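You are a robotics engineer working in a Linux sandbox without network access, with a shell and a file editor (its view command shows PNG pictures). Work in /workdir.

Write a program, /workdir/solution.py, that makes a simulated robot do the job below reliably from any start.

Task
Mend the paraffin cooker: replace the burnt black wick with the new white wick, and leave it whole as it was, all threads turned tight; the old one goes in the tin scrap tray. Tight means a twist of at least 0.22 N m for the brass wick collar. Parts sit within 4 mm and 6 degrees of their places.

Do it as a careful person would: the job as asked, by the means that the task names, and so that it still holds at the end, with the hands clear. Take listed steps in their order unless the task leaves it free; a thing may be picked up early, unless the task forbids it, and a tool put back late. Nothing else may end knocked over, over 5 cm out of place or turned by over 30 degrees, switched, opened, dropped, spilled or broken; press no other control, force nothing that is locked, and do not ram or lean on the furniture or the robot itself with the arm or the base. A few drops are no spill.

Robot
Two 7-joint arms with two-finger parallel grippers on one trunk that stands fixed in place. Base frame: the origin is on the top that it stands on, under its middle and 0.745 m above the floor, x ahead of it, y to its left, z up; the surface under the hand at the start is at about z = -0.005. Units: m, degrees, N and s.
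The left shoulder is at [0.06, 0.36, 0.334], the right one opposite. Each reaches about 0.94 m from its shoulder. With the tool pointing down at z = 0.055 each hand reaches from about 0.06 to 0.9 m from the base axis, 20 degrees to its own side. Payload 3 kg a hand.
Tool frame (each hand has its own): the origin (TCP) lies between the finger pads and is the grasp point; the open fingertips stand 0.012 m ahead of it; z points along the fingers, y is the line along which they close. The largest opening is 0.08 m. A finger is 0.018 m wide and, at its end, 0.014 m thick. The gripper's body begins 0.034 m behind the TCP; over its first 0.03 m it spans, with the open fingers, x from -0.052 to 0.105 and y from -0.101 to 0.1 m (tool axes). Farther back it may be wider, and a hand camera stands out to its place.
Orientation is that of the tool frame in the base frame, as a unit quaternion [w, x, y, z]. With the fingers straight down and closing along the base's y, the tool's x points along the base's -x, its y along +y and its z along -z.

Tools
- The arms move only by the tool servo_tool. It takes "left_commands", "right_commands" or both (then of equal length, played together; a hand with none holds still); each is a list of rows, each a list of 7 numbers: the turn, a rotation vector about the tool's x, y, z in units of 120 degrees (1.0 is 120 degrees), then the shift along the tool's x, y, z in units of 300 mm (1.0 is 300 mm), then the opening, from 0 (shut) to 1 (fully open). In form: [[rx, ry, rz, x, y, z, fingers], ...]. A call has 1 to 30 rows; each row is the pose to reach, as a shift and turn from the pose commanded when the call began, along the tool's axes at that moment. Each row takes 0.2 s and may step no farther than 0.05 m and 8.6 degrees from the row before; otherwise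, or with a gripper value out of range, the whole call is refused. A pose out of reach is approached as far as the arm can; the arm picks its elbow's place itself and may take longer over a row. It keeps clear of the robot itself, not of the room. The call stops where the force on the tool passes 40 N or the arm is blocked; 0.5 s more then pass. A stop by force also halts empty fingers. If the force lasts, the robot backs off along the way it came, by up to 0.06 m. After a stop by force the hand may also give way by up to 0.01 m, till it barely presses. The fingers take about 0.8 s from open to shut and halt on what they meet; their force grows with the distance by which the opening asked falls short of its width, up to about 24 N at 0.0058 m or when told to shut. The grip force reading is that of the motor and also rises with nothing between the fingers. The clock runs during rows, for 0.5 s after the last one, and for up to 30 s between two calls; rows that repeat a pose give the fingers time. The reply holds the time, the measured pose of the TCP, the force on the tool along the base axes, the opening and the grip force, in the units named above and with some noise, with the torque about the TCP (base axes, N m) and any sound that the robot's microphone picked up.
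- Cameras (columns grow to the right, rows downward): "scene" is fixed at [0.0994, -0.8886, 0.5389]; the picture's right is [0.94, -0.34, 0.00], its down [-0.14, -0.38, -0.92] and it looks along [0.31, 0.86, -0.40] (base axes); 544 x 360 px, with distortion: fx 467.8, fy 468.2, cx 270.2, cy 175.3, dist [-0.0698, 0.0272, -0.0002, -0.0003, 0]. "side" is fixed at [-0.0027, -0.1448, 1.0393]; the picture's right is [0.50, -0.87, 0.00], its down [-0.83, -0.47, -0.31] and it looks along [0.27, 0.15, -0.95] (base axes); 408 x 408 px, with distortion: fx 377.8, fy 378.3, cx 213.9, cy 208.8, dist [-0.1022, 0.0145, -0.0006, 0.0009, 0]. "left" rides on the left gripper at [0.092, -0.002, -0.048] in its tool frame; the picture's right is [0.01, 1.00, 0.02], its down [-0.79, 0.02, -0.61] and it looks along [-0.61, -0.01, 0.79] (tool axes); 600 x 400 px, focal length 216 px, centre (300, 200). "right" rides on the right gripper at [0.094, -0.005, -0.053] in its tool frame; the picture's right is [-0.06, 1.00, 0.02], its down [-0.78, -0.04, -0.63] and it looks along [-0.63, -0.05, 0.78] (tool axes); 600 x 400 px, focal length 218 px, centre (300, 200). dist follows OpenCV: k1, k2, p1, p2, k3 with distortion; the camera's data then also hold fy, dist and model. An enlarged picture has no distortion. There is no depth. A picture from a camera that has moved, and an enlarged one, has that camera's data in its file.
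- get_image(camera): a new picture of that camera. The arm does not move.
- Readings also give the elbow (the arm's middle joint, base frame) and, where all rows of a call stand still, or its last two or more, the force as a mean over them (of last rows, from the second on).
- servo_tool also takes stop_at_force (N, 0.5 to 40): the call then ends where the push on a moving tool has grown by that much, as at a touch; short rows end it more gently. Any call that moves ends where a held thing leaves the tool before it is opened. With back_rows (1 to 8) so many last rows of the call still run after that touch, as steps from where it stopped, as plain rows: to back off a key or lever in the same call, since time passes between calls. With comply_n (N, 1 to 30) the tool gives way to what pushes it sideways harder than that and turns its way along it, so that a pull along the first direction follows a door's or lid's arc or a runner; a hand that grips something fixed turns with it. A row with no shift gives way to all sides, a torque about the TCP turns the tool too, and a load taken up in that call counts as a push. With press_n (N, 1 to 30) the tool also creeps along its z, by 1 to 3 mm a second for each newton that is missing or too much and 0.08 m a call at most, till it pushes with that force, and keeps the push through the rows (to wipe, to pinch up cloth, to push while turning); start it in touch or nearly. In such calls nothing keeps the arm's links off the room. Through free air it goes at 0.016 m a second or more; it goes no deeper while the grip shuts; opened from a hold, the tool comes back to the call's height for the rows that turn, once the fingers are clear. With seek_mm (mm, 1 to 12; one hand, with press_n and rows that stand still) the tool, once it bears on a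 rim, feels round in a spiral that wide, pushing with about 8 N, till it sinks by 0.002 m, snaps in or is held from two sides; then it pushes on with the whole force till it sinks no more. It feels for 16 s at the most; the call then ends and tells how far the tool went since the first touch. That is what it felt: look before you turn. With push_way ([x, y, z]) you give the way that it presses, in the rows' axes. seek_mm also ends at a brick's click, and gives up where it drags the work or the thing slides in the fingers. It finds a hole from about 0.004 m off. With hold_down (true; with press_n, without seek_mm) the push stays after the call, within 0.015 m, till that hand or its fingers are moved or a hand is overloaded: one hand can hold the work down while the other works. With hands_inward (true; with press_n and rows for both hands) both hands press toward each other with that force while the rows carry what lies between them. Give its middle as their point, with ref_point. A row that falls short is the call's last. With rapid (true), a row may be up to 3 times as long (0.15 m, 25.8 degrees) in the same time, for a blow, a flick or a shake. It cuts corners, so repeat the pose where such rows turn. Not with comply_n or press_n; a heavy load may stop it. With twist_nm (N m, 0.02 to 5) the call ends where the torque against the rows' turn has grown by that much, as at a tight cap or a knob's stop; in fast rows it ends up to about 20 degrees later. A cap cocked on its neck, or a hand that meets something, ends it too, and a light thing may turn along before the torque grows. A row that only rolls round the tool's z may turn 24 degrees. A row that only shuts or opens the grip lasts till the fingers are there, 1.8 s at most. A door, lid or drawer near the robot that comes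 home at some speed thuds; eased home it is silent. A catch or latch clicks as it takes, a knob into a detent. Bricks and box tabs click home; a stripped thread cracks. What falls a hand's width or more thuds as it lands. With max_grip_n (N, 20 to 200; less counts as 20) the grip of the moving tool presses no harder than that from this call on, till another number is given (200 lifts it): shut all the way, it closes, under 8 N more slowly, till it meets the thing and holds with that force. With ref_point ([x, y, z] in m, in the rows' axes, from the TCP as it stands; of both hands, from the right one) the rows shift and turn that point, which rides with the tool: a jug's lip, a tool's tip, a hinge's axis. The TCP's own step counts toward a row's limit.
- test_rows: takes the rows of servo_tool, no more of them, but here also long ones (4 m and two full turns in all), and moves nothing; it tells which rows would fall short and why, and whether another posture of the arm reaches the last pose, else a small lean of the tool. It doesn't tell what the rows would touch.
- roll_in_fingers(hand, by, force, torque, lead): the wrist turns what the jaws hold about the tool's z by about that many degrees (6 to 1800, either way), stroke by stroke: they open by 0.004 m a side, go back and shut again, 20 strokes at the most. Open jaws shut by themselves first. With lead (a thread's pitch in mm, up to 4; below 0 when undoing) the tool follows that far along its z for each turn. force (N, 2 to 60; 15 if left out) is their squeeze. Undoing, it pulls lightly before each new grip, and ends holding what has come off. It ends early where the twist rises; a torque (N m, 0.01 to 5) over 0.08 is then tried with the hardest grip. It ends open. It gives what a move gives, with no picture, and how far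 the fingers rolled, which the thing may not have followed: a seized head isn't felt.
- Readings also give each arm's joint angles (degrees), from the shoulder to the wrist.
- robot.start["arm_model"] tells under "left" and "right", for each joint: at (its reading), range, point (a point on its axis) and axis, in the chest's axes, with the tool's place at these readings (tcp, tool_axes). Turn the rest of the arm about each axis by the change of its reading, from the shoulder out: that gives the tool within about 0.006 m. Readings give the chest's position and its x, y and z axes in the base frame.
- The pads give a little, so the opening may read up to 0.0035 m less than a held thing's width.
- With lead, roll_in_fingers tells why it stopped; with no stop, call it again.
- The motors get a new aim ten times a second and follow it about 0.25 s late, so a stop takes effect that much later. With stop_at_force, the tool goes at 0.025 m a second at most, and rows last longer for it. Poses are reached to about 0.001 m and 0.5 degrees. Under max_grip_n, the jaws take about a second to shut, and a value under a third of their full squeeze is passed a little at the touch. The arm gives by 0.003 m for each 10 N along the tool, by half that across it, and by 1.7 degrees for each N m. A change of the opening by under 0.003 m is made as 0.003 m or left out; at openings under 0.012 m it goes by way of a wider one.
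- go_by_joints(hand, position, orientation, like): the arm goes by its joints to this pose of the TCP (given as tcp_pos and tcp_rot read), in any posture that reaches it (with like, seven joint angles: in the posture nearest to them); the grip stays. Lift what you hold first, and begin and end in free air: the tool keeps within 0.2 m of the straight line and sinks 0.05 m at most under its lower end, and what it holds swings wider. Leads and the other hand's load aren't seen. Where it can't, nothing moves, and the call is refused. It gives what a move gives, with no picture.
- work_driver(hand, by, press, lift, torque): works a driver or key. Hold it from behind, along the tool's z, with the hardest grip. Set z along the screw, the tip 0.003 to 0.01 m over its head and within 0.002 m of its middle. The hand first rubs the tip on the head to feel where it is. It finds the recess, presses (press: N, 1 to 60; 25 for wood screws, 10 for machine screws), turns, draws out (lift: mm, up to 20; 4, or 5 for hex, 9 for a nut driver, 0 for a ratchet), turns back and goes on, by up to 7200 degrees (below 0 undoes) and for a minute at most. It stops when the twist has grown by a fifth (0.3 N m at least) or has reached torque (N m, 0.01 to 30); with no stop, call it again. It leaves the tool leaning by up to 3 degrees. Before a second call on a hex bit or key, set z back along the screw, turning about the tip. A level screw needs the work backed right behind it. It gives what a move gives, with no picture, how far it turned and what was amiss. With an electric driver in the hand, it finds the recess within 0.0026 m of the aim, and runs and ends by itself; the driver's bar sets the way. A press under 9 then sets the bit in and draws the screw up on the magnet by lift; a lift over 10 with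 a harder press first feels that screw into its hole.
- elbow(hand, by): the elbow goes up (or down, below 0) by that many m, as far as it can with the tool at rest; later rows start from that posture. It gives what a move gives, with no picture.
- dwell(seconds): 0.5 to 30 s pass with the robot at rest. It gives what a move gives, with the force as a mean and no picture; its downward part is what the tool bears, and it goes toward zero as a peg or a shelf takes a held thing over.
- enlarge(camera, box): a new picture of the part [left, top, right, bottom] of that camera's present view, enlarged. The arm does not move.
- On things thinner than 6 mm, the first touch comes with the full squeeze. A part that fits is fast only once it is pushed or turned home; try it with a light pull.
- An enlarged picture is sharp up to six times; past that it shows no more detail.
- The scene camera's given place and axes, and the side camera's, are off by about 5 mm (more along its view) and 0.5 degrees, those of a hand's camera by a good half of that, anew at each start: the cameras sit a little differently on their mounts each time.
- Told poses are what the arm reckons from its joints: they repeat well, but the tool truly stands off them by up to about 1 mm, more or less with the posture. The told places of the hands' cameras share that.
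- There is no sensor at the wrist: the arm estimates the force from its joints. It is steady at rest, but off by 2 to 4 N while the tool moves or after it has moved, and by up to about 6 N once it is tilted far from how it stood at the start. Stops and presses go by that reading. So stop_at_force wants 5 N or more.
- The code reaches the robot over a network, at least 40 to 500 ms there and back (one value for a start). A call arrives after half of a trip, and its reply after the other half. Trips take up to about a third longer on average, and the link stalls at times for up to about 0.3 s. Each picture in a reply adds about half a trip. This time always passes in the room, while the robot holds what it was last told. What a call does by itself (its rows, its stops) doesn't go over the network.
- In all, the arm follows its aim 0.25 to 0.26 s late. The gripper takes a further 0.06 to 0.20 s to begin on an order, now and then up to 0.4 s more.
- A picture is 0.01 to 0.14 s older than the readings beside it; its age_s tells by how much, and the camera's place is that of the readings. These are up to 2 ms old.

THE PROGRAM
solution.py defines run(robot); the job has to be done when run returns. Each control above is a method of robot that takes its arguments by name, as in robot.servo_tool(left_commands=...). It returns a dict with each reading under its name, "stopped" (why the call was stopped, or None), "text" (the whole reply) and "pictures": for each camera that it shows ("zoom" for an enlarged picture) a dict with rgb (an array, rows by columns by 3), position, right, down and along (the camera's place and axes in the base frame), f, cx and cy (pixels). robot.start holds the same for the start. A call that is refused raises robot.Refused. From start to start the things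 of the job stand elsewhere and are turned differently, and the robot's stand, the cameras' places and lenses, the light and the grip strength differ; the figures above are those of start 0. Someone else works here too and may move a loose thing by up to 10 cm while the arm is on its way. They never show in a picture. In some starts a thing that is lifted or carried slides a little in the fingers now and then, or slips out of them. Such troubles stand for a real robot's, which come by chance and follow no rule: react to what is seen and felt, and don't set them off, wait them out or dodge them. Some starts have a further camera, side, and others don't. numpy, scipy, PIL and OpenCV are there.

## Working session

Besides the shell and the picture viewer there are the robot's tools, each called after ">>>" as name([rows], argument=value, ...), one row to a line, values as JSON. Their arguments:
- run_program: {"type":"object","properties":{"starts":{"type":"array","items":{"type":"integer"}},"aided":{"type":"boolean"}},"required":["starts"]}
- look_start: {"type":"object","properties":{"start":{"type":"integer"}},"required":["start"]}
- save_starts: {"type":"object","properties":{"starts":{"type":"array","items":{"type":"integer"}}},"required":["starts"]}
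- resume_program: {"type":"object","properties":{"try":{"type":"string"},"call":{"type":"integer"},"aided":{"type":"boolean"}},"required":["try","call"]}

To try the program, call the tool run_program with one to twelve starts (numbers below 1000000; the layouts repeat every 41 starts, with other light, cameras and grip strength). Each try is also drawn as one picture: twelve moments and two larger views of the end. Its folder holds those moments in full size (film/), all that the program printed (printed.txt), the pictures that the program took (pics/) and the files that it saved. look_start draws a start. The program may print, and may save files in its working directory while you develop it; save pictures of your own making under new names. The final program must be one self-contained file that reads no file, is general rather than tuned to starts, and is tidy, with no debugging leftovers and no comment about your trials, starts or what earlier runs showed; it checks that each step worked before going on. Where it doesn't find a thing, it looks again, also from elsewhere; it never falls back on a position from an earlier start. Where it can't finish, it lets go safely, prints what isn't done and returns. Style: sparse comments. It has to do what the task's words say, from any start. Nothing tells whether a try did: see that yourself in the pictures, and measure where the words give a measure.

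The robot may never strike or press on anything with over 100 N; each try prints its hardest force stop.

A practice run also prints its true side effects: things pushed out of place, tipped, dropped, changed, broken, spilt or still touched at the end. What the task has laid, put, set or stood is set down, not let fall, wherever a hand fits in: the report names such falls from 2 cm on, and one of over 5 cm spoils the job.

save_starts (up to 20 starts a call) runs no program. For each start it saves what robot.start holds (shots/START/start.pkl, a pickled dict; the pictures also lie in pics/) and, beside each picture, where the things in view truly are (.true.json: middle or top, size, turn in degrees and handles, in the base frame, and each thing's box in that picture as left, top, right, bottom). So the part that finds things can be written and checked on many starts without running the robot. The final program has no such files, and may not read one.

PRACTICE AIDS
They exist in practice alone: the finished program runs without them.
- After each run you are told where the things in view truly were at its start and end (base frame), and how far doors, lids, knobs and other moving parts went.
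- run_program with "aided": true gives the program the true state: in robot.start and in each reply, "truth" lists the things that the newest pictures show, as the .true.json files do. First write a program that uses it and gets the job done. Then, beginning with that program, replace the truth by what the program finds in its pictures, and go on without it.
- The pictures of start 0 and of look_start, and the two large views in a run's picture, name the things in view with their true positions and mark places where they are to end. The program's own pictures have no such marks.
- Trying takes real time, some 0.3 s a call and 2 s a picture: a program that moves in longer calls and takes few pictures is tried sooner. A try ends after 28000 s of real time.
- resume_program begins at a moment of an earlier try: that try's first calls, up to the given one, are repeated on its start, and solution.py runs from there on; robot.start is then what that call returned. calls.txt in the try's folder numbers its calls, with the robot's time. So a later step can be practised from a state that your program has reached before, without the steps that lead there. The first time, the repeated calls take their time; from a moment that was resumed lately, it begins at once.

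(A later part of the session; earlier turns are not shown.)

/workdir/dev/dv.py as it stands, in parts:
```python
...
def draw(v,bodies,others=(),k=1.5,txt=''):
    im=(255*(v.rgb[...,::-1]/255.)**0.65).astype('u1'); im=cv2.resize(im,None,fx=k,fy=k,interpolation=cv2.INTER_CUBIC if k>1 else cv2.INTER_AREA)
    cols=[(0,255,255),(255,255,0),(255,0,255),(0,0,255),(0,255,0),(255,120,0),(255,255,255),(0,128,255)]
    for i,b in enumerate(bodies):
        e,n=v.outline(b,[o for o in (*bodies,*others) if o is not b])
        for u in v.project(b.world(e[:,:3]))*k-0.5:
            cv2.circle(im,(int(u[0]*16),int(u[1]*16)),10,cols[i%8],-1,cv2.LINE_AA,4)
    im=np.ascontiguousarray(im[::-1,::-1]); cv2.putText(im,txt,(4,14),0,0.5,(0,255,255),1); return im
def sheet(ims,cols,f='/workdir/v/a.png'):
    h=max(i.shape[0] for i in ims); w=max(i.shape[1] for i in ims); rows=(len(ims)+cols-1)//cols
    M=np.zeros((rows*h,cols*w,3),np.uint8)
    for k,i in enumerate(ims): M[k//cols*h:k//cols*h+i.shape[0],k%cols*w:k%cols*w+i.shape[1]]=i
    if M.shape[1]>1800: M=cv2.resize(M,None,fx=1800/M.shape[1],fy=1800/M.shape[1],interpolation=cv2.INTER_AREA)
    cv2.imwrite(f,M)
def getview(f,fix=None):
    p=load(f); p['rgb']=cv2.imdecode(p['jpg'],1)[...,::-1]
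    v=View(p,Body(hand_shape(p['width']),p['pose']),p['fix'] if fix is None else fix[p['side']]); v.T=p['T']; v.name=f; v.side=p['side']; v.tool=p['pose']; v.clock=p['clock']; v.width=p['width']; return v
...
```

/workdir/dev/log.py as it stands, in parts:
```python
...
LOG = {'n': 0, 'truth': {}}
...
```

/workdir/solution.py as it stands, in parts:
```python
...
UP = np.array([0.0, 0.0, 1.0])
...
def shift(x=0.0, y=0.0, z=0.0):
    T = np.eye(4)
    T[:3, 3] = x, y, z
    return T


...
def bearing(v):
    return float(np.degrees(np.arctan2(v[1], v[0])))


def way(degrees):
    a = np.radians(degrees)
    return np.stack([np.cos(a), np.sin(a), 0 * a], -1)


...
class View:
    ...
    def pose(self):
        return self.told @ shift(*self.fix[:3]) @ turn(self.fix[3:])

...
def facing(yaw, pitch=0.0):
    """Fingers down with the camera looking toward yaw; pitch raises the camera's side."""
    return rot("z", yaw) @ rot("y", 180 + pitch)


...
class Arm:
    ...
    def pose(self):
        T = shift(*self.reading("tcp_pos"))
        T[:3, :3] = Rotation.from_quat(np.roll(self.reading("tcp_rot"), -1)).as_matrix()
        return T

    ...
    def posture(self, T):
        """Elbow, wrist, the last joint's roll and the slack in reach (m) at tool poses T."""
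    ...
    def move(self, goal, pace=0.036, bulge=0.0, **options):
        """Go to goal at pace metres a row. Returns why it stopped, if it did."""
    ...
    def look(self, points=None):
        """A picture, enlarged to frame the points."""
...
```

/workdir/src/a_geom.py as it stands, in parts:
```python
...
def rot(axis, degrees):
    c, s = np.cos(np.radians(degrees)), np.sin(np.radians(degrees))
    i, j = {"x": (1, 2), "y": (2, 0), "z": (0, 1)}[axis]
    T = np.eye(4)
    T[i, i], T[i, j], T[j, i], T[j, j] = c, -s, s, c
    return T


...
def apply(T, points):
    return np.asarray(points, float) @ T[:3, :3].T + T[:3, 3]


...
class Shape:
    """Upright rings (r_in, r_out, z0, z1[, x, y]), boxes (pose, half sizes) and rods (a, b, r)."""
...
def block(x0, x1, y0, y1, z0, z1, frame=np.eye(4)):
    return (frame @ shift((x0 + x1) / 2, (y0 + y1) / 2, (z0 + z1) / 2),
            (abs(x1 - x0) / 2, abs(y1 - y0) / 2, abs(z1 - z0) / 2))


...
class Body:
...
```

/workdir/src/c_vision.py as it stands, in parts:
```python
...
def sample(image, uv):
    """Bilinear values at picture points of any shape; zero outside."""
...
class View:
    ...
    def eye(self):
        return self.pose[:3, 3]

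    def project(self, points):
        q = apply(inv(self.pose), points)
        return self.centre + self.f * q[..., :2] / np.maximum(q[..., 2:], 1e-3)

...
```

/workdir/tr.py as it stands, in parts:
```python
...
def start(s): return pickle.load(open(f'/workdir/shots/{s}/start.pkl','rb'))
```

View /workdir/v/a.png

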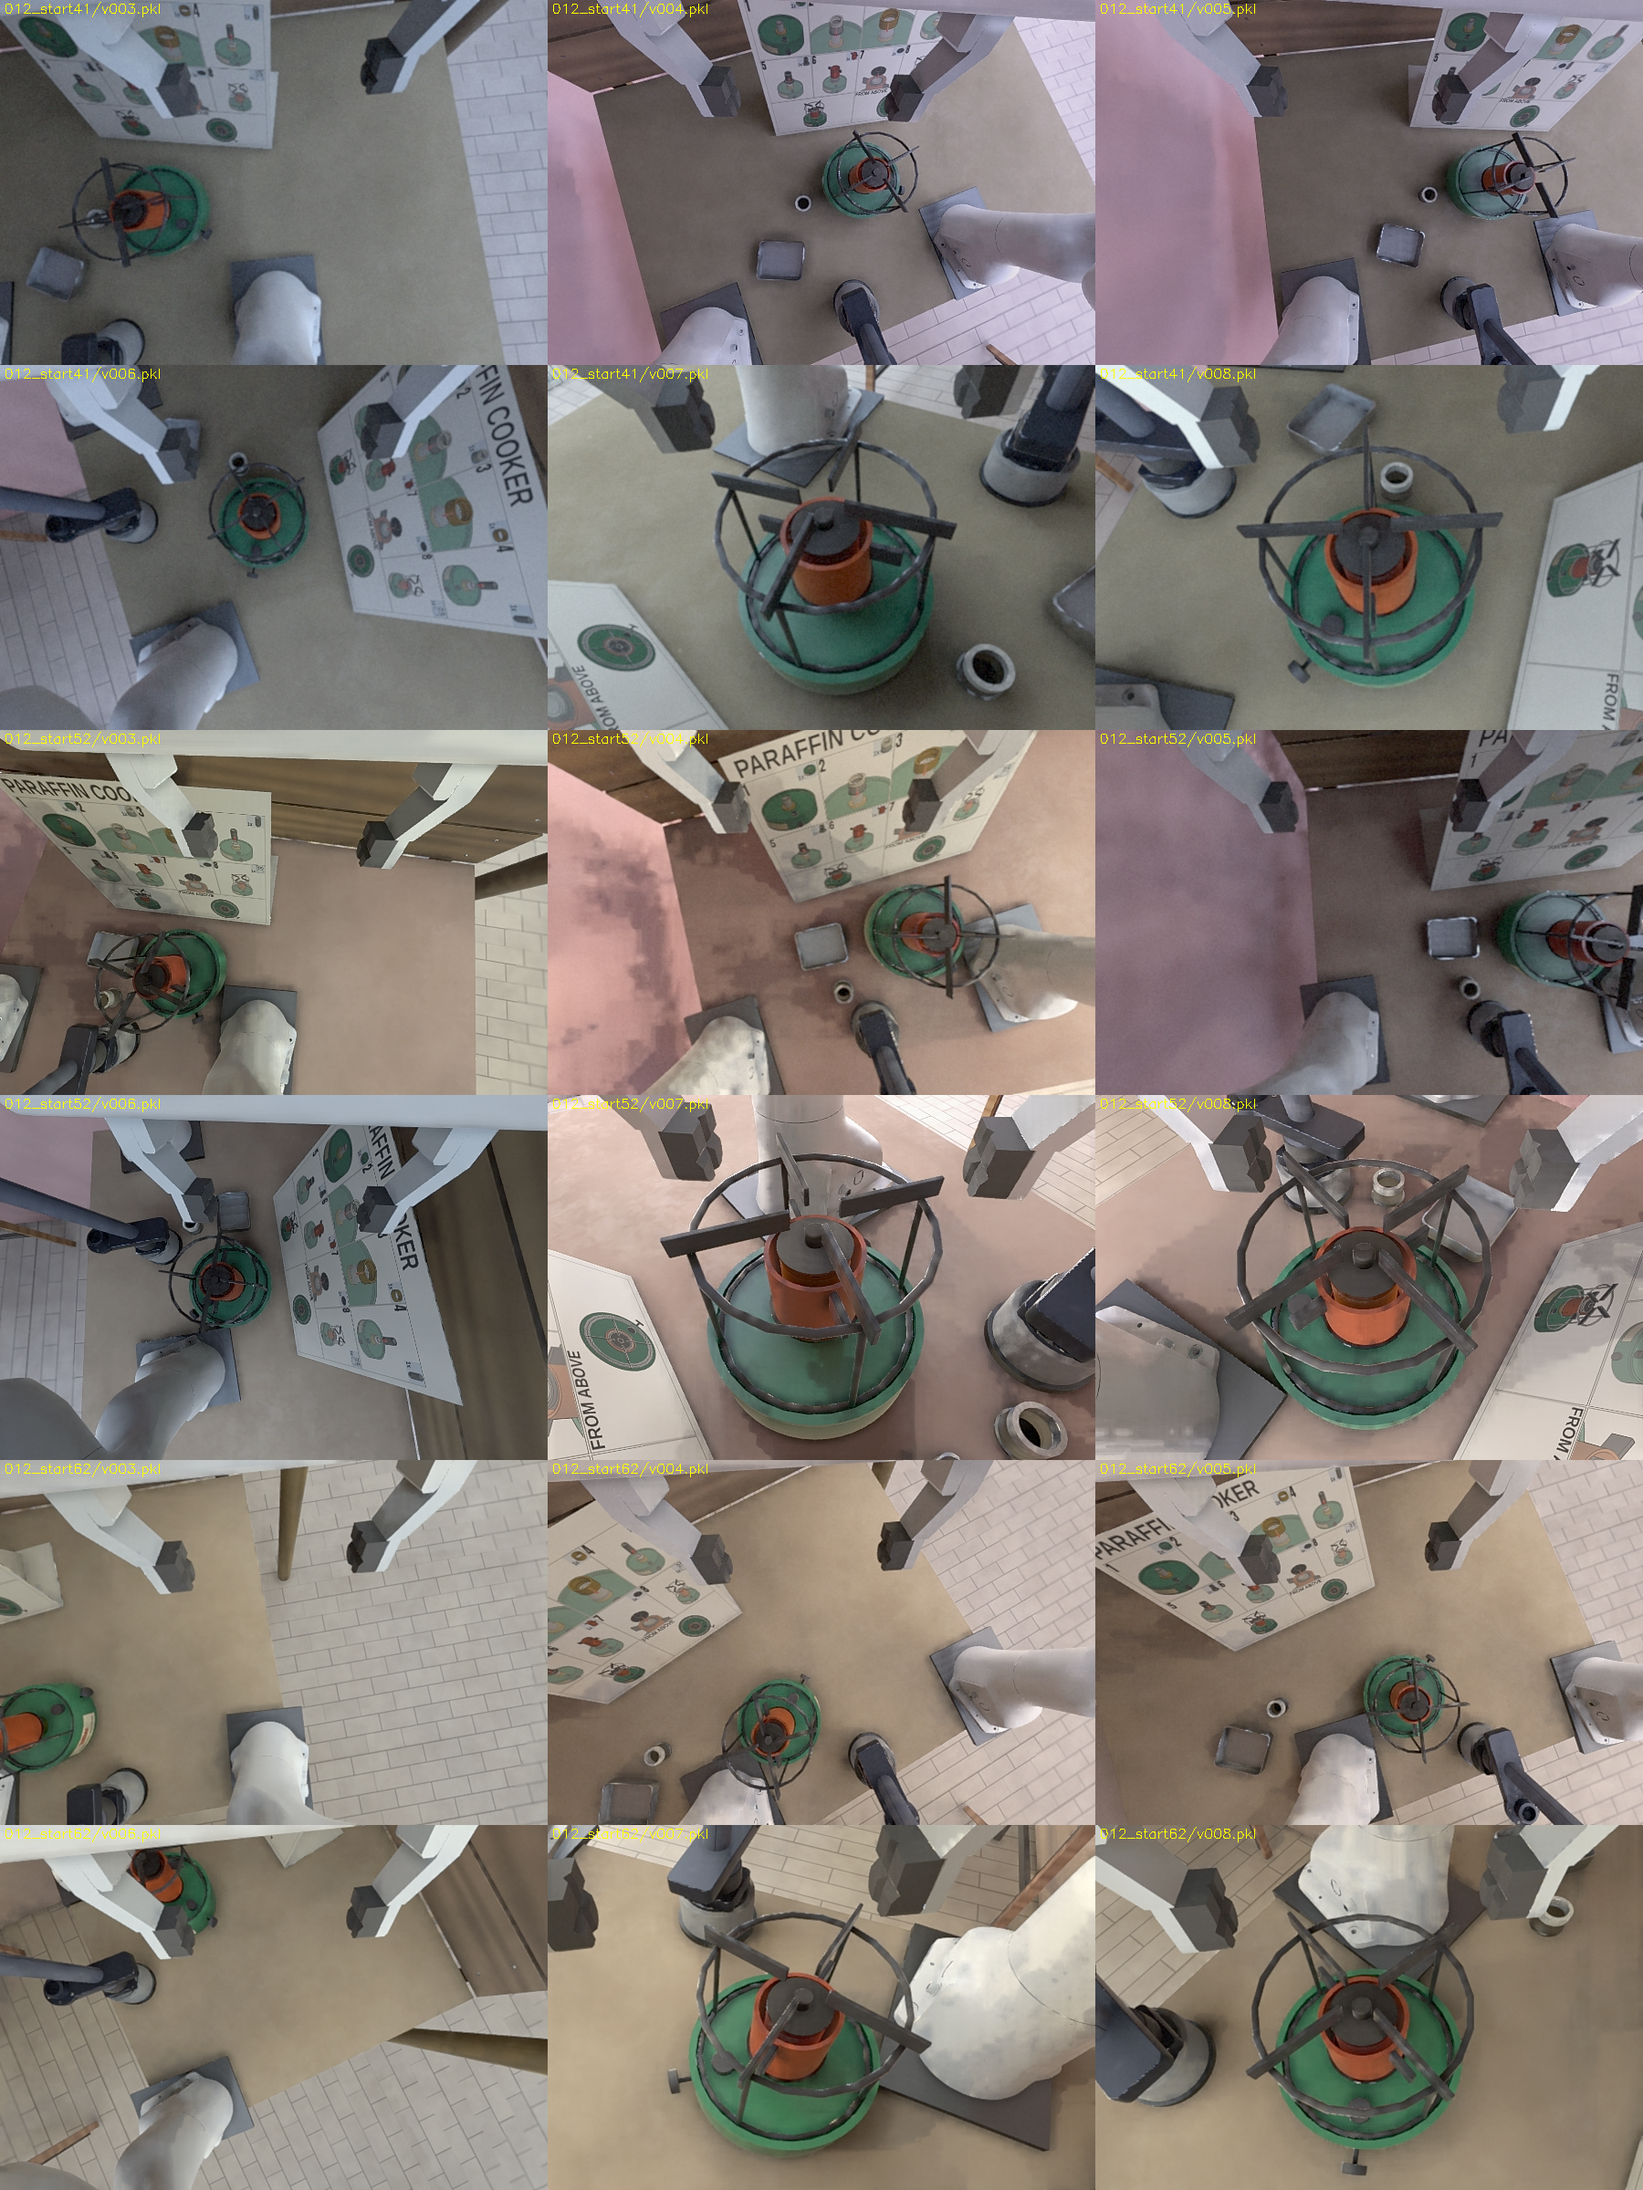

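View /workdir/runs/012_start62/film.png

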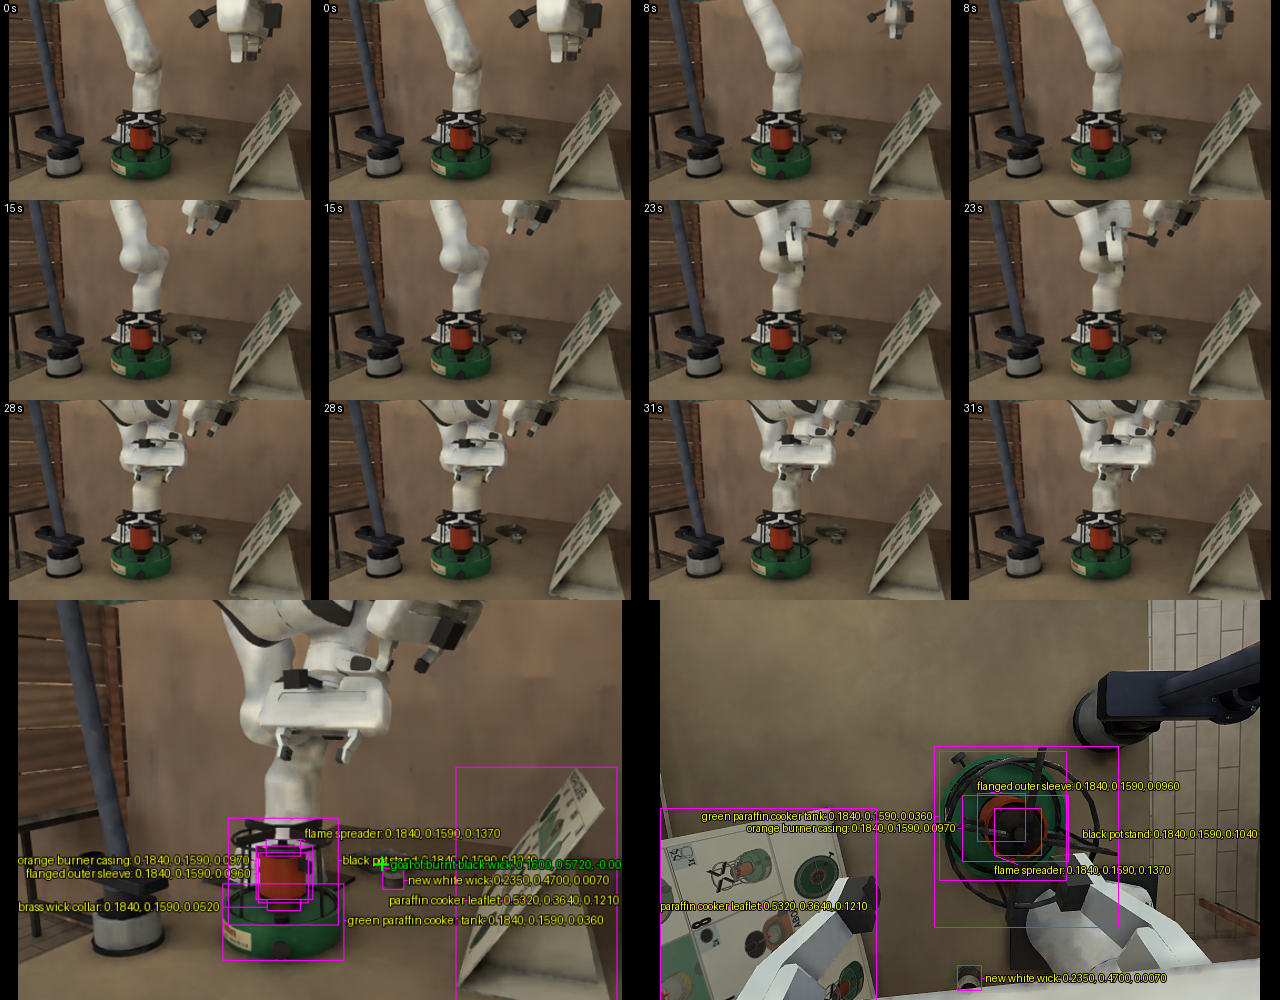

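```bash
cd /workdir && cat >> dev/log.py <<'EOF'
_LOGF = open('log.txt', 'w', buffering=1)
import builtins
def print(*a, **k):
    builtins.print(*a, **k, file=_LOGF)
    if a and isinstance(a[0], str) and a[0][:1].isupper(): builtins.print(*a, **k)
EOF
cat > dev/s1.py <<'EOF'
def run(robot):
    readings=dict(robot.start)
    for x in robot.start['truth']: LOG['truth'][x['name']]=x
    L,R=[Arm(robot,s,readings) for s in('left','right')]
    homes={}
    for a in (L,R):
        a.move(shift(z=max(0.40-a.pose[2,3],0))@a.pose)
        homes[a]=shift(0.33,a.pose[1,3],0.45)@facing(0,28)
        a.move(homes[a]); a.look()
    t=LOG['truth']['green paraffin cooker tank']; C=np.array([*t['centre'][:2],0.11])
    pts=np.vstack([C+0.115*way(np.arange(0,360,30))+z*UP for z in(-0.06,0.08)])
    for a in (R,L):
        b=bearing(C-a.shoulder); sg=-np.sign(a.mid_roll)
        for yaw,pitch,d in ((b,38,0.26),(b+sg*80,10,0.27),(b+sg*170,0,0.27)):
            T=facing(yaw,pitch); cam=T@a.mount
            T=shift(*(C-cam[:3,3]-d*cam[:3,2]))@T
            if a.posture(T)[3]>0:
                a.move(T); a.look(pts); a.look()
        if a is R: a.move(homes[a])
EOF
cat src/*.py dev/log.py dev/s1.py > solution.py
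```

```text
(no output)
```

>>> run_program(starts=[43,45,47,48,50,55,57,63,70,77,93,103], aided=true)

```text
start 43: the program ran to its end; ended at 30 s after 24 calls; force stops 0; side effects: none; picture: runs/013_start43/film.png
truly, at the start (base frame, m): green paraffin cooker tank middle [0.306, -0.185, 0.041], turned -109.0 degrees; new white wick middle [0.137, 0.073, 0.01], turned 161.0 degrees; flanged outer sleeve middle [0.306, -0.185, 0.105], turned -109.0 degrees; orange burner casing middle [0.306, -0.185, 0.106], turned -109.0 degrees; flame spreader middle [0.306, -0.185, 0.149], turned -109.0 degrees; black pot stand middle [0.306, -0.185, 0.114], turned -109.0 degrees; brass wick collar middle [0.306, -0.185, 0.058], turned -109.0 degrees; tin scrap tray top [0.268, 0.127, -0.002], turned 148.0 degrees; paraffin cooker leaflet middle [0.583, -0.155, 0.122], turned -93.0 degrees; tin scrap tray middle [0.268, 0.127, 0.006], turned 148.0 degrees
truly, at the end (base frame, m): green paraffin cooker tank middle [0.306, -0.185, 0.041], turned -109.0 degrees; new white wick middle [0.137, 0.073, 0.01], turned 161.0 degrees; flanged outer sleeve middle [0.306, -0.185, 0.105], turned -109.0 degrees; orange burner casing middle [0.306, -0.185, 0.106], turned -109.0 degrees; flame spreader middle [0.306, -0.185, 0.149], turned -109.0 degrees; black pot stand middle [0.306, -0.185, 0.114], turned -109.0 degrees; brass wick collar middle [0.306, -0.185, 0.058], turned -109.0 degrees; tin scrap tray top [0.268, 0.127, -0.002], turned 148.0 degrees; paraffin cooker leaflet middle [0.583, -0.155, 0.122], turned -93.0 degrees

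start 45: the program ran to its end; ended at 22 s after 27 calls; force stops 0; side effects: none; picture: runs/013_start45/film.png
truly, at the start (base frame, m): green paraffin cooker tank middle [0.258, -0.122, 0.042], turned -120.0 degrees; new white wick middle [0.301, 0.199, 0.012], turned -23.0 degrees; flanged outer sleeve middle [0.258, -0.122, 0.104], turned -120.0 degrees; orange burner casing middle [0.258, -0.122, 0.105], turned -120.0 degrees; flame spreader middle [0.258, -0.122, 0.147], turned -120.0 degrees; black pot stand middle [0.258, -0.122, 0.113], turned -120.0 degrees; brass wick collar middle [0.258, -0.122, 0.059], turned -120.0 degrees; tin scrap tray top [0.312, 0.368, 0.001], turned -98.0 degrees; paraffin cooker leaflet middle [0.609, -0.1, 0.14], turned -70.0 degrees
truly, at the end (base frame, m): green paraffin cooker tank middle [0.258, -0.122, 0.042], turned -120.0 degrees; new white wick middle [0.301, 0.199, 0.012], turned -23.0 degrees; flanged outer sleeve middle [0.258, -0.122, 0.104], turned -120.0 degrees; orange burner casing middle [0.258, -0.122, 0.105], turned -120.0 degrees; flame spreader middle [0.258, -0.122, 0.147], turned -120.0 degrees; black pot stand middle [0.258, -0.122, 0.113], turned -120.0 degrees; brass wick collar middle [0.258, -0.122, 0.059], turned -120.0 degrees; tin scrap tray top [0.312, 0.368, 0.001], turned -98.0 degrees; paraffin cooker leaflet middle [0.609, -0.1, 0.14], turned -70.0 degrees

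start 47: the program ran to its end; ended at 48 s after 28 calls; force stops 0; side effects: none; picture: runs/013_start47/film.png
truly, at the start (base frame, m): green paraffin cooker tank middle [0.216, -0.08, 0.037], turned -85.0 degrees; new white wick middle [0.35, 0.149, 0.008], turned 45.0 degrees; flanged outer sleeve middle [0.216, -0.08, 0.098], turned -85.0 degrees; orange burner casing middle [0.216, -0.08, 0.099], turned -85.0 degrees; flame spreader middle [0.216, -0.08, 0.139], turned -85.0 degrees; black pot stand middle [0.216, -0.08, 0.106], turned -85.0 degrees; brass wick collar middle [0.216, -0.08, 0.053], turned -85.0 degrees; tin scrap tray top [0.31, 0.3, -0.003], turned -107.0 degrees; paraffin cooker leaflet middle [0.596, -0.066, 0.125], turned -85.0 degrees; tin scrap tray middle [0.31, 0.3, 0.005], turned -107.0 degrees
truly, at the end (base frame, m): green paraffin cooker tank middle [0.216, -0.08, 0.037], turned -85.0 degrees; new white wick middle [0.35, 0.149, 0.008], turned 45.0 degrees; flanged outer sleeve middle [0.216, -0.08, 0.098], turned -85.0 degrees; orange burner casing middle [0.216, -0.08, 0.099], turned -85.0 degrees; flame spreader middle [0.216, -0.08, 0.139], turned -85.0 degrees; black pot stand middle [0.216, -0.08, 0.106], turned -85.0 degrees; brass wick collar middle [0.216, -0.08, 0.053], turned -85.0 degrees; tin scrap tray top [0.31, 0.3, -0.003], turned -107.0 degrees; paraffin cooker leaflet middle [0.596, -0.066, 0.125], turned -85.0 degrees

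start 48: the program ran to its end; ended at 30 s after 24 calls; force stops 0; side effects: none; picture: runs/013_start48/film.png
truly, at the start (base frame, m): green paraffin cooker tank middle [0.218, -0.173, 0.035], turned -100.0 degrees; new white wick middle [0.151, 0.04, 0.006], turned -38.0 degrees; flanged outer sleeve middle [0.218, -0.173, 0.097], turned -100.0 degrees; orange burner casing middle [0.218, -0.173, 0.097], turned -100.0 degrees; flame spreader middle [0.218, -0.173, 0.138], turned -100.0 degrees; black pot stand middle [0.218, -0.173, 0.105], turned -100.0 degrees; brass wick collar middle [0.218, -0.173, 0.052], turned -100.0 degrees; tin scrap tray top [0.263, 0.145, -0.005], turned 88.0 degrees; paraffin cooker leaflet middle [0.49, -0.19, 0.116], turned -96.0 degrees
truly, at the end (base frame, m): green paraffin cooker tank middle [0.218, -0.173, 0.035], turned -100.0 degrees; new white wick middle [0.151, 0.04, 0.006], turned -38.0 degrees; flanged outer sleeve middle [0.218, -0.173, 0.097], turned -100.0 degrees; orange burner casing middle [0.218, -0.173, 0.097], turned -100.0 degrees; flame spreader middle [0.218, -0.173, 0.138], turned -100.0 degrees; black pot stand middle [0.218, -0.173, 0.105], turned -100.0 degrees; brass wick collar middle [0.218, -0.173, 0.052], turned -100.0 degrees; tin scrap tray top [0.263, 0.145, -0.005], turned 88.0 degrees; paraffin cooker leaflet middle [0.49, -0.19, 0.116], turned -96.0 degrees

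start 50: the program ran to its end; ended at 28 s after 27 calls; force stops 0; side effects: none; picture: runs/013_start50/film.png
truly, at the start (base frame, m): green paraffin cooker tank middle [0.244, -0.105, 0.04], turned -106.0 degrees; new white wick middle [0.343, 0.132, 0.008], turned -139.0 degrees; flanged outer sleeve middle [0.244, -0.105, 0.109], turned -106.0 degrees; orange burner casing middle [0.244, -0.105, 0.11], turned -106.0 degrees; flame spreader middle [0.244, -0.105, 0.156], turned -106.0 degrees; black pot stand middle [0.244, -0.105, 0.119], turned -106.0 degrees; brass wick collar middle [0.244, -0.105, 0.059], turned -106.0 degrees; tin scrap tray top [0.27, 0.311, -0.005], turned -83.0 degrees; paraffin cooker leaflet middle [0.592, -0.028, 0.12], turned -89.0 degrees
truly, at the end (base frame, m): green paraffin cooker tank middle [0.244, -0.105, 0.04], turned -106.0 degrees; new white wick middle [0.343, 0.132, 0.008], turned -139.0 degrees; flanged outer sleeve middle [0.244, -0.105, 0.109], turned -106.0 degrees; orange burner casing middle [0.244, -0.105, 0.11], turned -106.0 degrees; flame spreader middle [0.244, -0.105, 0.156], turned -106.0 degrees; black pot stand middle [0.244, -0.105, 0.119], turned -106.0 degrees; brass wick collar middle [0.244, -0.105, 0.059], turned -106.0 degrees; tin scrap tray top [0.27, 0.311, -0.005], turned -83.0 degrees; paraffin cooker leaflet middle [0.592, -0.028, 0.12], turned -89.0 degrees

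start 55: the program ran to its end; ended at 37 s after 24 calls; force stops 0; side effects: none; picture: runs/013_start55/film.png
truly, at the start (base frame, m): green paraffin cooker tank middle [0.32, -0.199, 0.048], turned -95.0 degrees; new white wick middle [0.124, -0.008, 0.016], turned -105.0 degrees; flanged outer sleeve middle [0.32, -0.199, 0.116], turned -95.0 degrees; orange burner casing middle [0.32, -0.199, 0.117], turned -95.0 degrees; flame spreader middle [0.32, -0.199, 0.163], turned -95.0 degrees; black pot stand middle [0.32, -0.199, 0.126], turned -95.0 degrees; brass wick collar middle [0.32, -0.199, 0.067], turned -95.0 degrees; tin scrap tray top [0.259, 0.128, 0.003], turned 169.0 degrees; paraffin cooker leaflet middle [0.588, -0.16, 0.137], turned -85.0 degrees
truly, at the end (base frame, m): green paraffin cooker tank middle [0.32, -0.199, 0.048], turned -95.0 degrees; new white wick middle [0.124, -0.008, 0.016], turned -105.0 degrees; flanged outer sleeve middle [0.32, -0.199, 0.116], turned -95.0 degrees; orange burner casing middle [0.32, -0.199, 0.117], turned -95.0 degrees; flame spreader middle [0.32, -0.199, 0.163], turned -95.0 degrees; black pot stand middle [0.32, -0.199, 0.126], turned -95.0 degrees; brass wick collar middle [0.32, -0.199, 0.067], turned -95.0 degrees; tin scrap tray top [0.259, 0.128, 0.003], turned 169.0 degrees; paraffin cooker leaflet middle [0.588, -0.16, 0.137], turned -85.0 degrees

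start 57: the program ran to its end; ended at 23 s after 27 calls; force stops 0; side effects: none; picture: runs/013_start57/film.png
truly, at the start (base frame, m): green paraffin cooker tank middle [0.217, -0.144, 0.041], turned -123.0 degrees; new white wick middle [0.114, 0.162, 0.01], turned -103.0 degrees; flanged outer sleeve middle [0.217, -0.144, 0.107], turned -123.0 degrees; orange burner casing middle [0.217, -0.144, 0.108], turned -123.0 degrees; flame spreader middle [0.217, -0.144, 0.152], turned -123.0 degrees; black pot stand middle [0.217, -0.144, 0.116], turned -123.0 degrees; brass wick collar middle [0.217, -0.144, 0.059], turned -123.0 degrees; tin scrap tray top [0.239, 0.222, -0.003], turned -115.0 degrees; paraffin cooker leaflet middle [0.498, -0.011, 0.137], turned -97.0 degrees
truly, at the end (base frame, m): green paraffin cooker tank middle [0.217, -0.144, 0.041], turned -123.0 degrees; new white wick middle [0.114, 0.162, 0.01], turned -103.0 degrees; flanged outer sleeve middle [0.217, -0.144, 0.107], turned -123.0 degrees; orange burner casing middle [0.217, -0.144, 0.108], turned -123.0 degrees; flame spreader middle [0.217, -0.144, 0.152], turned -123.0 degrees; black pot stand middle [0.217, -0.144, 0.116], turned -123.0 degrees; brass wick collar middle [0.217, -0.144, 0.059], turned -123.0 degrees; tin scrap tray top [0.239, 0.222, -0.003], turned -115.0 degrees; paraffin cooker leaflet middle [0.498, -0.011, 0.137], turned -97.0 degrees

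start 63: the program ran to its end; ended at 31 s after 27 calls; force stops 0; side effects: none; picture: runs/013_start63/film.png
truly, at the start (base frame, m): green paraffin cooker tank middle [0.239, -0.147, 0.04], turned -70.0 degrees; new white wick middle [0.233, 0.123, 0.01], turned 177.0 degrees; flanged outer sleeve middle [0.239, -0.147, 0.101], turned -70.0 degrees; orange burner casing middle [0.239, -0.147, 0.102], turned -70.0 degrees; flame spreader middle [0.239, -0.147, 0.143], turned -70.0 degrees; black pot stand middle [0.239, -0.147, 0.11], turned -70.0 degrees; brass wick collar middle [0.239, -0.147, 0.056], turned -70.0 degrees; tin scrap tray top [0.384, 0.143, -0.001], turned -135.0 degrees; paraffin cooker leaflet middle [0.471, -0.214, 0.138], turned -95.0 degrees; tin scrap tray middle [0.384, 0.143, 0.007], turned -135.0 degrees
truly, at the end (base frame, m): green paraffin cooker tank middle [0.239, -0.147, 0.04], turned -70.0 degrees; new white wick middle [0.233, 0.123, 0.01], turned 177.0 degrees; flanged outer sleeve middle [0.239, -0.147, 0.101], turned -70.0 degrees; orange burner casing middle [0.239, -0.147, 0.102], turned -70.0 degrees; flame spreader middle [0.239, -0.147, 0.143], turned -70.0 degrees; black pot stand middle [0.239, -0.147, 0.11], turned -70.0 degrees; brass wick collar middle [0.239, -0.147, 0.056], turned -70.0 degrees; tin scrap tray top [0.384, 0.143, -0.001], turned -135.0 degrees; paraffin cooker leaflet middle [0.471, -0.214, 0.138], turned -95.0 degrees; tin scrap tray middle [0.384, 0.143, 0.007], turned -135.0 degrees

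start 70: the program ran to its end; ended at 32 s after 24 calls; force stops 0; side effects: none; picture: runs/013_start70/film.png
truly, at the start (base frame, m): green paraffin cooker tank middle [0.346, -0.136, 0.043], turned -100.0 degrees; new white wick middle [0.182, -0.019, 0.013], turned -86.0 degrees; flanged outer sleeve middle [0.346, -0.136, 0.106], turned -100.0 degrees; orange burner casing middle [0.346, -0.136, 0.107], turned -100.0 degrees; flame spreader middle [0.346, -0.136, 0.149], turned -100.0 degrees; black pot stand middle [0.346, -0.136, 0.115], turned -100.0 degrees; brass wick collar middle [0.346, -0.136, 0.06], turned -100.0 degrees; paraffin cooker leaflet middle [0.583, -0.168, 0.135], turned -95.0 degrees
truly, at the end (base frame, m): green paraffin cooker tank middle [0.346, -0.136, 0.043], turned -100.0 degrees; new white wick middle [0.182, -0.019, 0.013], turned -86.0 degrees; flanged outer sleeve middle [0.346, -0.136, 0.106], turned -100.0 degrees; orange burner casing middle [0.346, -0.136, 0.107], turned -100.0 degrees; flame spreader middle [0.346, -0.136, 0.149], turned -100.0 degrees; black pot stand middle [0.346, -0.136, 0.115], turned -100.0 degrees; brass wick collar middle [0.346, -0.136, 0.06], turned -100.0 degrees; tin scrap tray top [0.163, 0.189, 0.001], turned 36.0 degrees; paraffin cooker leaflet middle [0.583, -0.168, 0.135], turned -95.0 degrees

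start 77: the program ran to its end; ended at 36 s after 27 calls; force stops 0; side effects: none; picture: runs/013_start77/film.png
truly, at the start (base frame, m): green paraffin cooker tank middle [0.226, -0.095, 0.036], turned -91.0 degrees; new white wick middle [0.287, 0.25, 0.006], turned 18.0 degrees; flanged outer sleeve middle [0.226, -0.095, 0.101], turned -91.0 degrees; orange burner casing middle [0.226, -0.095, 0.101], turned -91.0 degrees; flame spreader middle [0.226, -0.095, 0.144], turned -91.0 degrees; black pot stand middle [0.226, -0.095, 0.109], turned -91.0 degrees; brass wick collar middle [0.226, -0.095, 0.054], turned -91.0 degrees; tin scrap tray top [0.164, 0.252, -0.006], turned -161.0 degrees; paraffin cooker leaflet middle [0.545, -0.103, 0.113], turned -79.0 degrees
truly, at the end (base frame, m): green paraffin cooker tank middle [0.226, -0.095, 0.036], turned -91.0 degrees; new white wick middle [0.287, 0.25, 0.006], turned 18.0 degrees; flanged outer sleeve middle [0.226, -0.095, 0.101], turned -91.0 degrees; orange burner casing middle [0.226, -0.095, 0.101], turned -91.0 degrees; flame spreader middle [0.226, -0.095, 0.144], turned -91.0 degrees; black pot stand middle [0.226, -0.095, 0.109], turned -91.0 degrees; brass wick collar middle [0.226, -0.095, 0.054], turned -91.0 degrees; tin scrap tray top [0.164, 0.252, -0.006], turned -161.0 degrees; paraffin cooker leaflet middle [0.545, -0.103, 0.113], turned -79.0 degrees

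start 93: the program ran to its end; ended at 32 s after 27 calls; force stops 0; side effects: none; picture: runs/013_start93/film.png
truly, at the start (base frame, m): green paraffin cooker tank middle [0.19, -0.155, 0.037], turned -109.0 degrees; new white wick middle [0.098, 0.042, 0.006], turned 27.0 degrees; flanged outer sleeve middle [0.19, -0.155, 0.103], turned -109.0 degrees; orange burner casing middle [0.19, -0.155, 0.104], turned -109.0 degrees; flame spreader middle [0.19, -0.155, 0.147], turned -109.0 degrees; black pot stand middle [0.19, -0.155, 0.112], turned -109.0 degrees; brass wick collar middle [0.19, -0.155, 0.055], turned -109.0 degrees; tin scrap tray top [0.22, 0.058, -0.006], turned 85.0 degrees; paraffin cooker leaflet middle [0.438, -0.143, 0.133], turned -92.0 degrees
truly, at the end (base frame, m): green paraffin cooker tank middle [0.19, -0.155, 0.037], turned -109.0 degrees; new white wick middle [0.098, 0.042, 0.006], turned 27.0 degrees; flanged outer sleeve middle [0.19, -0.155, 0.103], turned -109.0 degrees; orange burner casing middle [0.19, -0.155, 0.104], turned -109.0 degrees; flame spreader middle [0.19, -0.155, 0.147], turned -109.0 degrees; black pot stand middle [0.19, -0.155, 0.112], turned -109.0 degrees; brass wick collar middle [0.19, -0.155, 0.055], turned -109.0 degrees; tin scrap tray top [0.22, 0.058, -0.006], turned 85.0 degrees; paraffin cooker leaflet middle [0.438, -0.143, 0.133], turned -92.0 degrees; tin scrap tray middle [0.22, 0.058, 0.002], turned 85.0 degrees

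start 103: the program ran to its end; ended at 23 s after 24 calls; force stops 0; side effects: none; picture: runs/013_start103/film.png
truly, at the start (base frame, m): green paraffin cooker tank middle [0.184, 0.159, 0.036], turned -10.0 degrees; new white wick middle [0.235, 0.47, 0.007], turned -146.0 degrees; flanged outer sleeve middle [0.184, 0.159, 0.096], turned -10.0 degrees; orange burner casing middle [0.184, 0.159, 0.097], turned -10.0 degrees; flame spreader middle [0.184, 0.159, 0.137], turned -10.0 degrees; black pot stand middle [0.184, 0.159, 0.104], turned -10.0 degrees; brass wick collar middle [0.184, 0.159, 0.052], turned -10.0 degrees; tin scrap tray top [0.16, 0.572, -0.004], turned -119.0 degrees; paraffin cooker leaflet middle [0.532, 0.364, 0.121], turned -80.0 degrees
truly, at the end (base frame, m): green paraffin cooker tank middle [0.184, 0.159, 0.036], turned -10.0 degrees; new white wick middle [0.235, 0.47, 0.007], turned -146.0 degrees; flanged outer sleeve middle [0.184, 0.159, 0.096], turned -10.0 degrees; orange burner casing middle [0.184, 0.159, 0.097], turned -10.0 degrees; flame spreader middle [0.184, 0.159, 0.137], turned -10.0 degrees; black pot stand middle [0.184, 0.159, 0.104], turned -10.0 degrees; brass wick collar middle [0.184, 0.159, 0.052], turned -10.0 degrees; tin scrap tray top [0.16, 0.572, -0.004], turned -119.0 degrees; paraffin cooker leaflet middle [0.532, 0.364, 0.121], turned -80.0 degrees
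```

```bash
cd /workdir/dev && python3 - <<'EOF'
from dv import *
ims=[]
for d in sorted(glob.glob('/workdir/runs/013*')):
    ims+=[draw(getview(d+'/v%03d.pkl'%i),[],k=1,txt=d[-10:]) for i in(3,4)]
sheet(ims,4)
EOF
```

```text
(no output)
```

View /workdir/v/a.png

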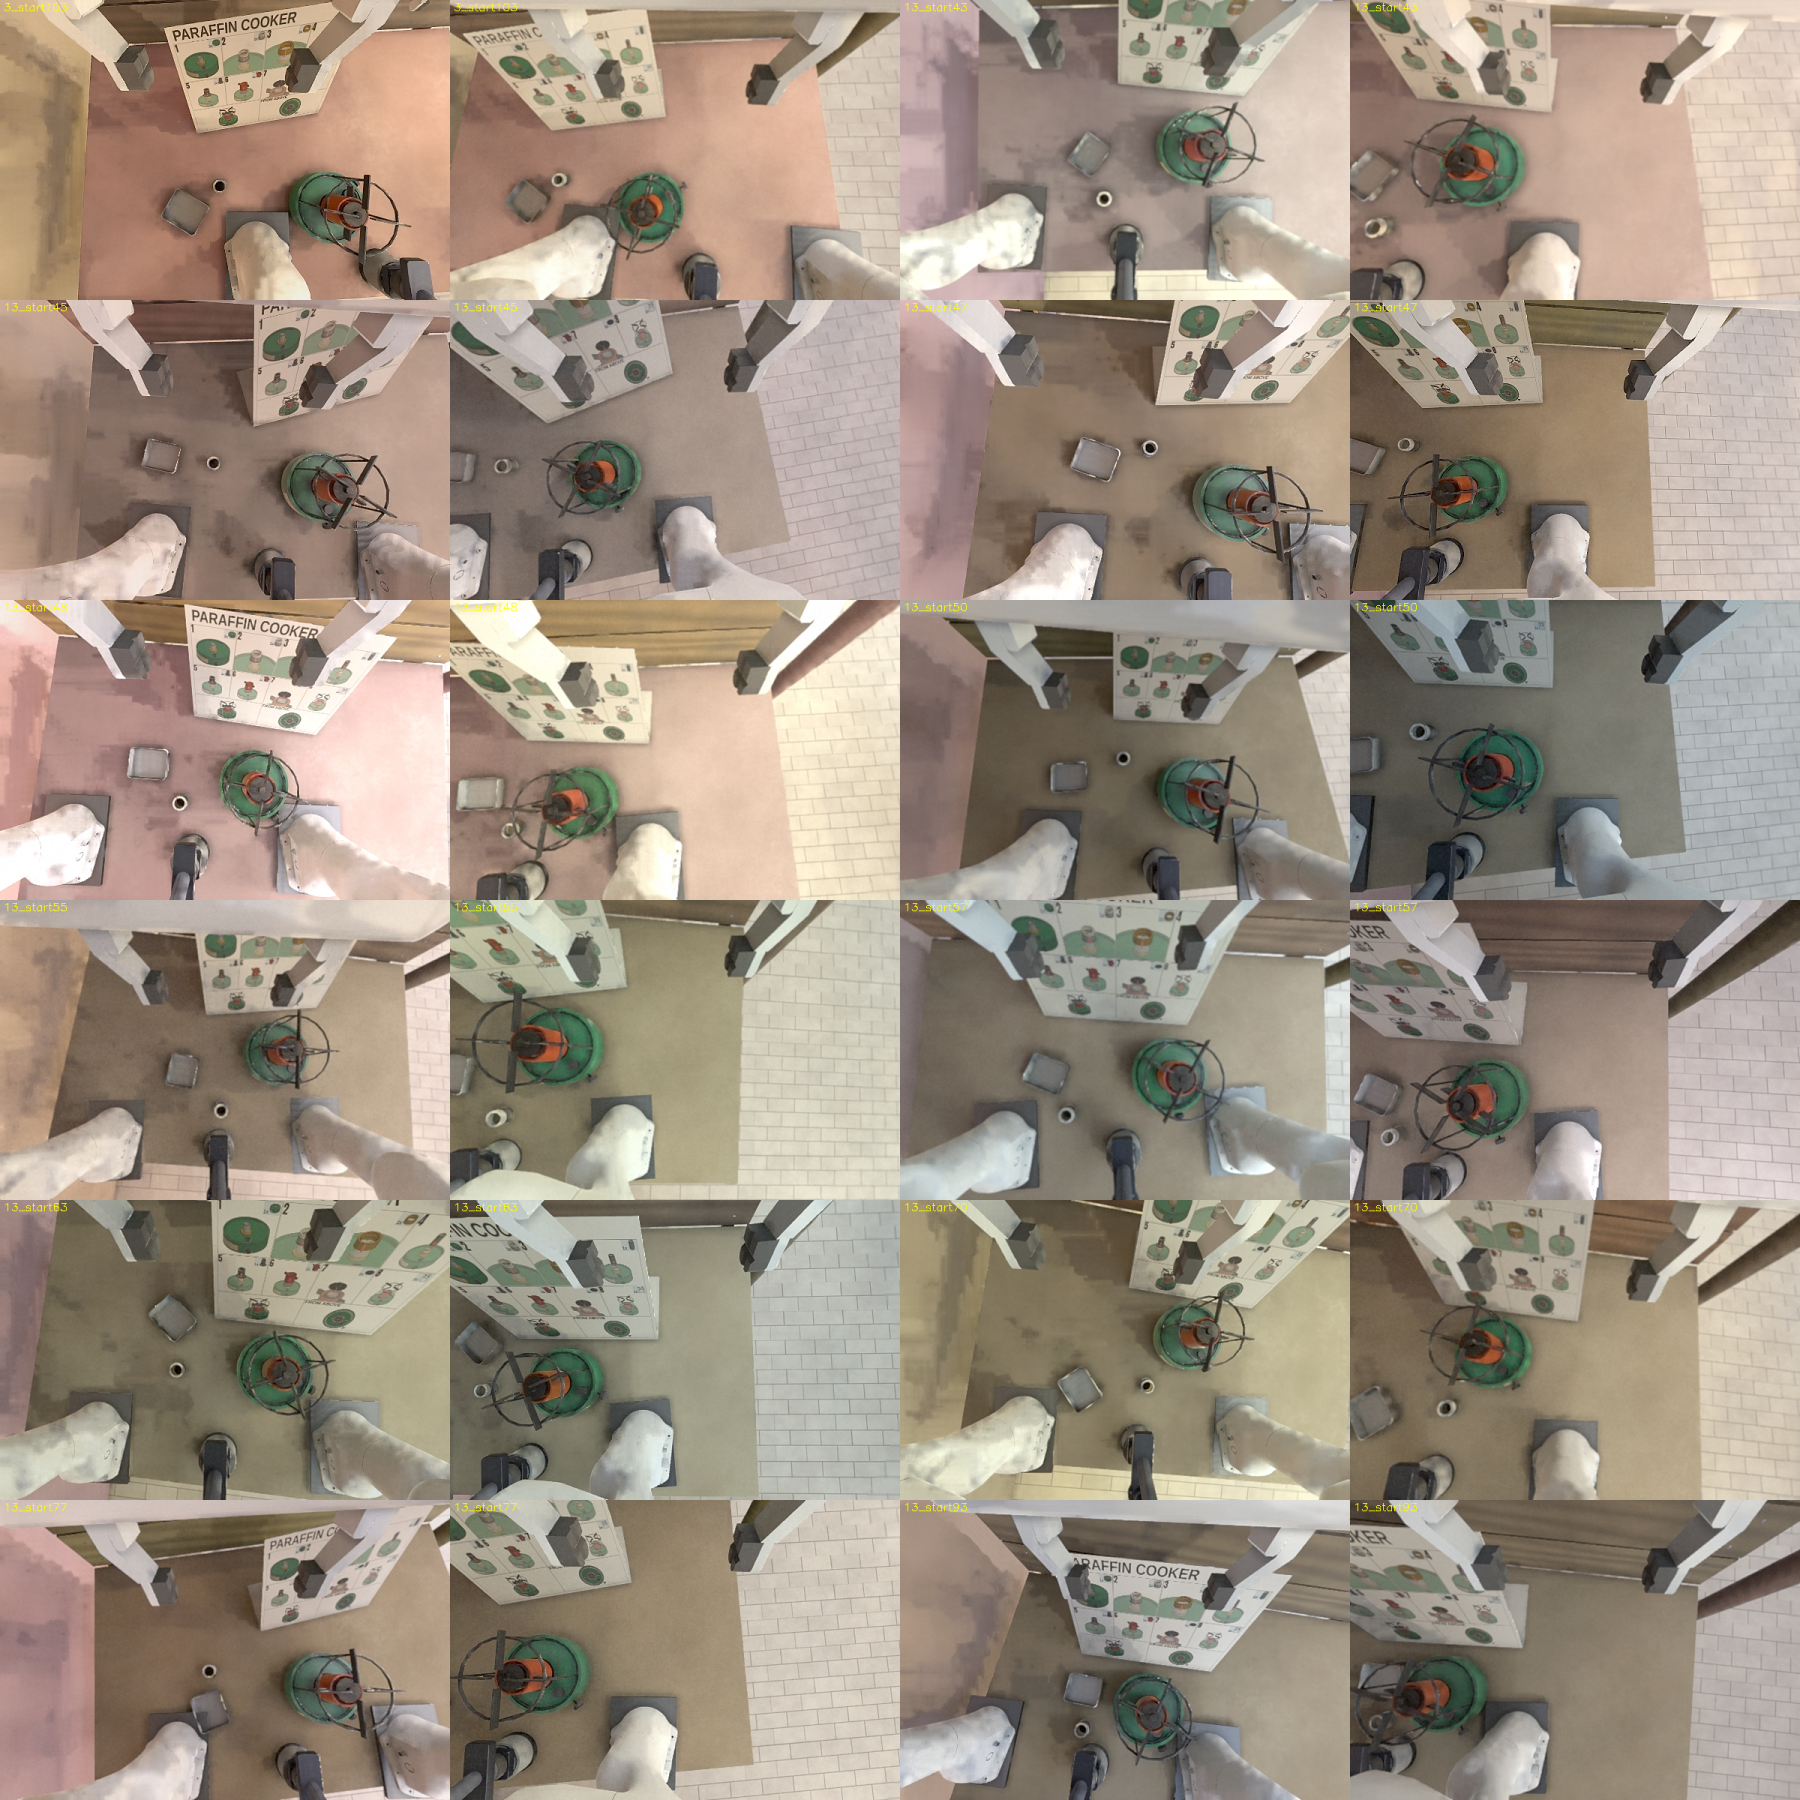

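```bash
cd /workdir/dev && python3 - <<'EOF'
from dv import *
ims=[]
def warp(v,T,xs,ys):
    P=apply(T,np.dstack([*np.meshgrid(xs,ys),np.zeros((len(ys),len(xs)))]))
    im=sample(v.rgb[...,::-1].copy(),v.project(P)); return (255*(im/255.)**0.65).astype('u1')
for d,i in(('013_start48',3),('013_start103',3),('013_start93',6)):
    v=getview('/workdir/runs/%s/v%03d.pkl'%(d,i)); t=v.T['paraffin cooker leaflet']; k=t['size'][0]/0.42
    T=shift(*t['centre'][:2],t['foot_top_z'][0])@rot('z',t['yaw'])@shift(0,-t['size'][1]/2,0.002)@rot('x',55)
    im=warp(v,T,np.arange(-300,300)*k*0.0008,np.arange(450,-50,-1)*k*0.0008)
    for a in range(-200,201,50):
        for b in range(0,351,50): cv2.circle(im,(int(300+a/0.8),int(450-b/0.8)),2,(0,0,255),-1)
    ims.append(im)
for d,i,z in(('013_start48',3,-0.008),('013_start48',4,-0.008),('013_start103',4,-0.008)):
    v=getview('/workdir/runs/%s/v%03d.pkl'%(d,i))
    im=warp(v,shift(z=z)@rot('z',-90),np.arange(-300,300)*0.002,np.arange(350,-150,-1)*0.002)
    for a in range(-500,501,100):
        for b in range(-200,701,100): cv2.circle(im,(int(300+a/2),int(350-b/2)),2,(0,0,255) if a and b else (255,0,0),-1)
    ims.append(im)
FIX=Shape([(0,52,-10,125)]+[(0,r,z0,z1,x,y) for y in(360,-360) for r,z0,z1,x in((72,0,60,60),(58,60,270,60))],
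  [block(-110,40,-30,30,95,125)]+[block(-110,160,y-100,y+100,-10,2) for y in(360,-360)]+[block(-95,60,y-95,y+95,0,70) for y in(360,-360)],[((-10,0,120),(-150,0,800),18)],pace=6)
for d,i in(('013_start93',6),('013_start93',8),('013_start93',10),('013_start103',8),('013_start103',10),('013_start93',16)):
    v=getview('/workdir/runs/%s/v%03d.pkl'%(d,i)); ims.append(draw(v,[Body(FIX,np.eye(4))],k=1))
sheet(ims,3)
EOF
```

```text
(no output)
```

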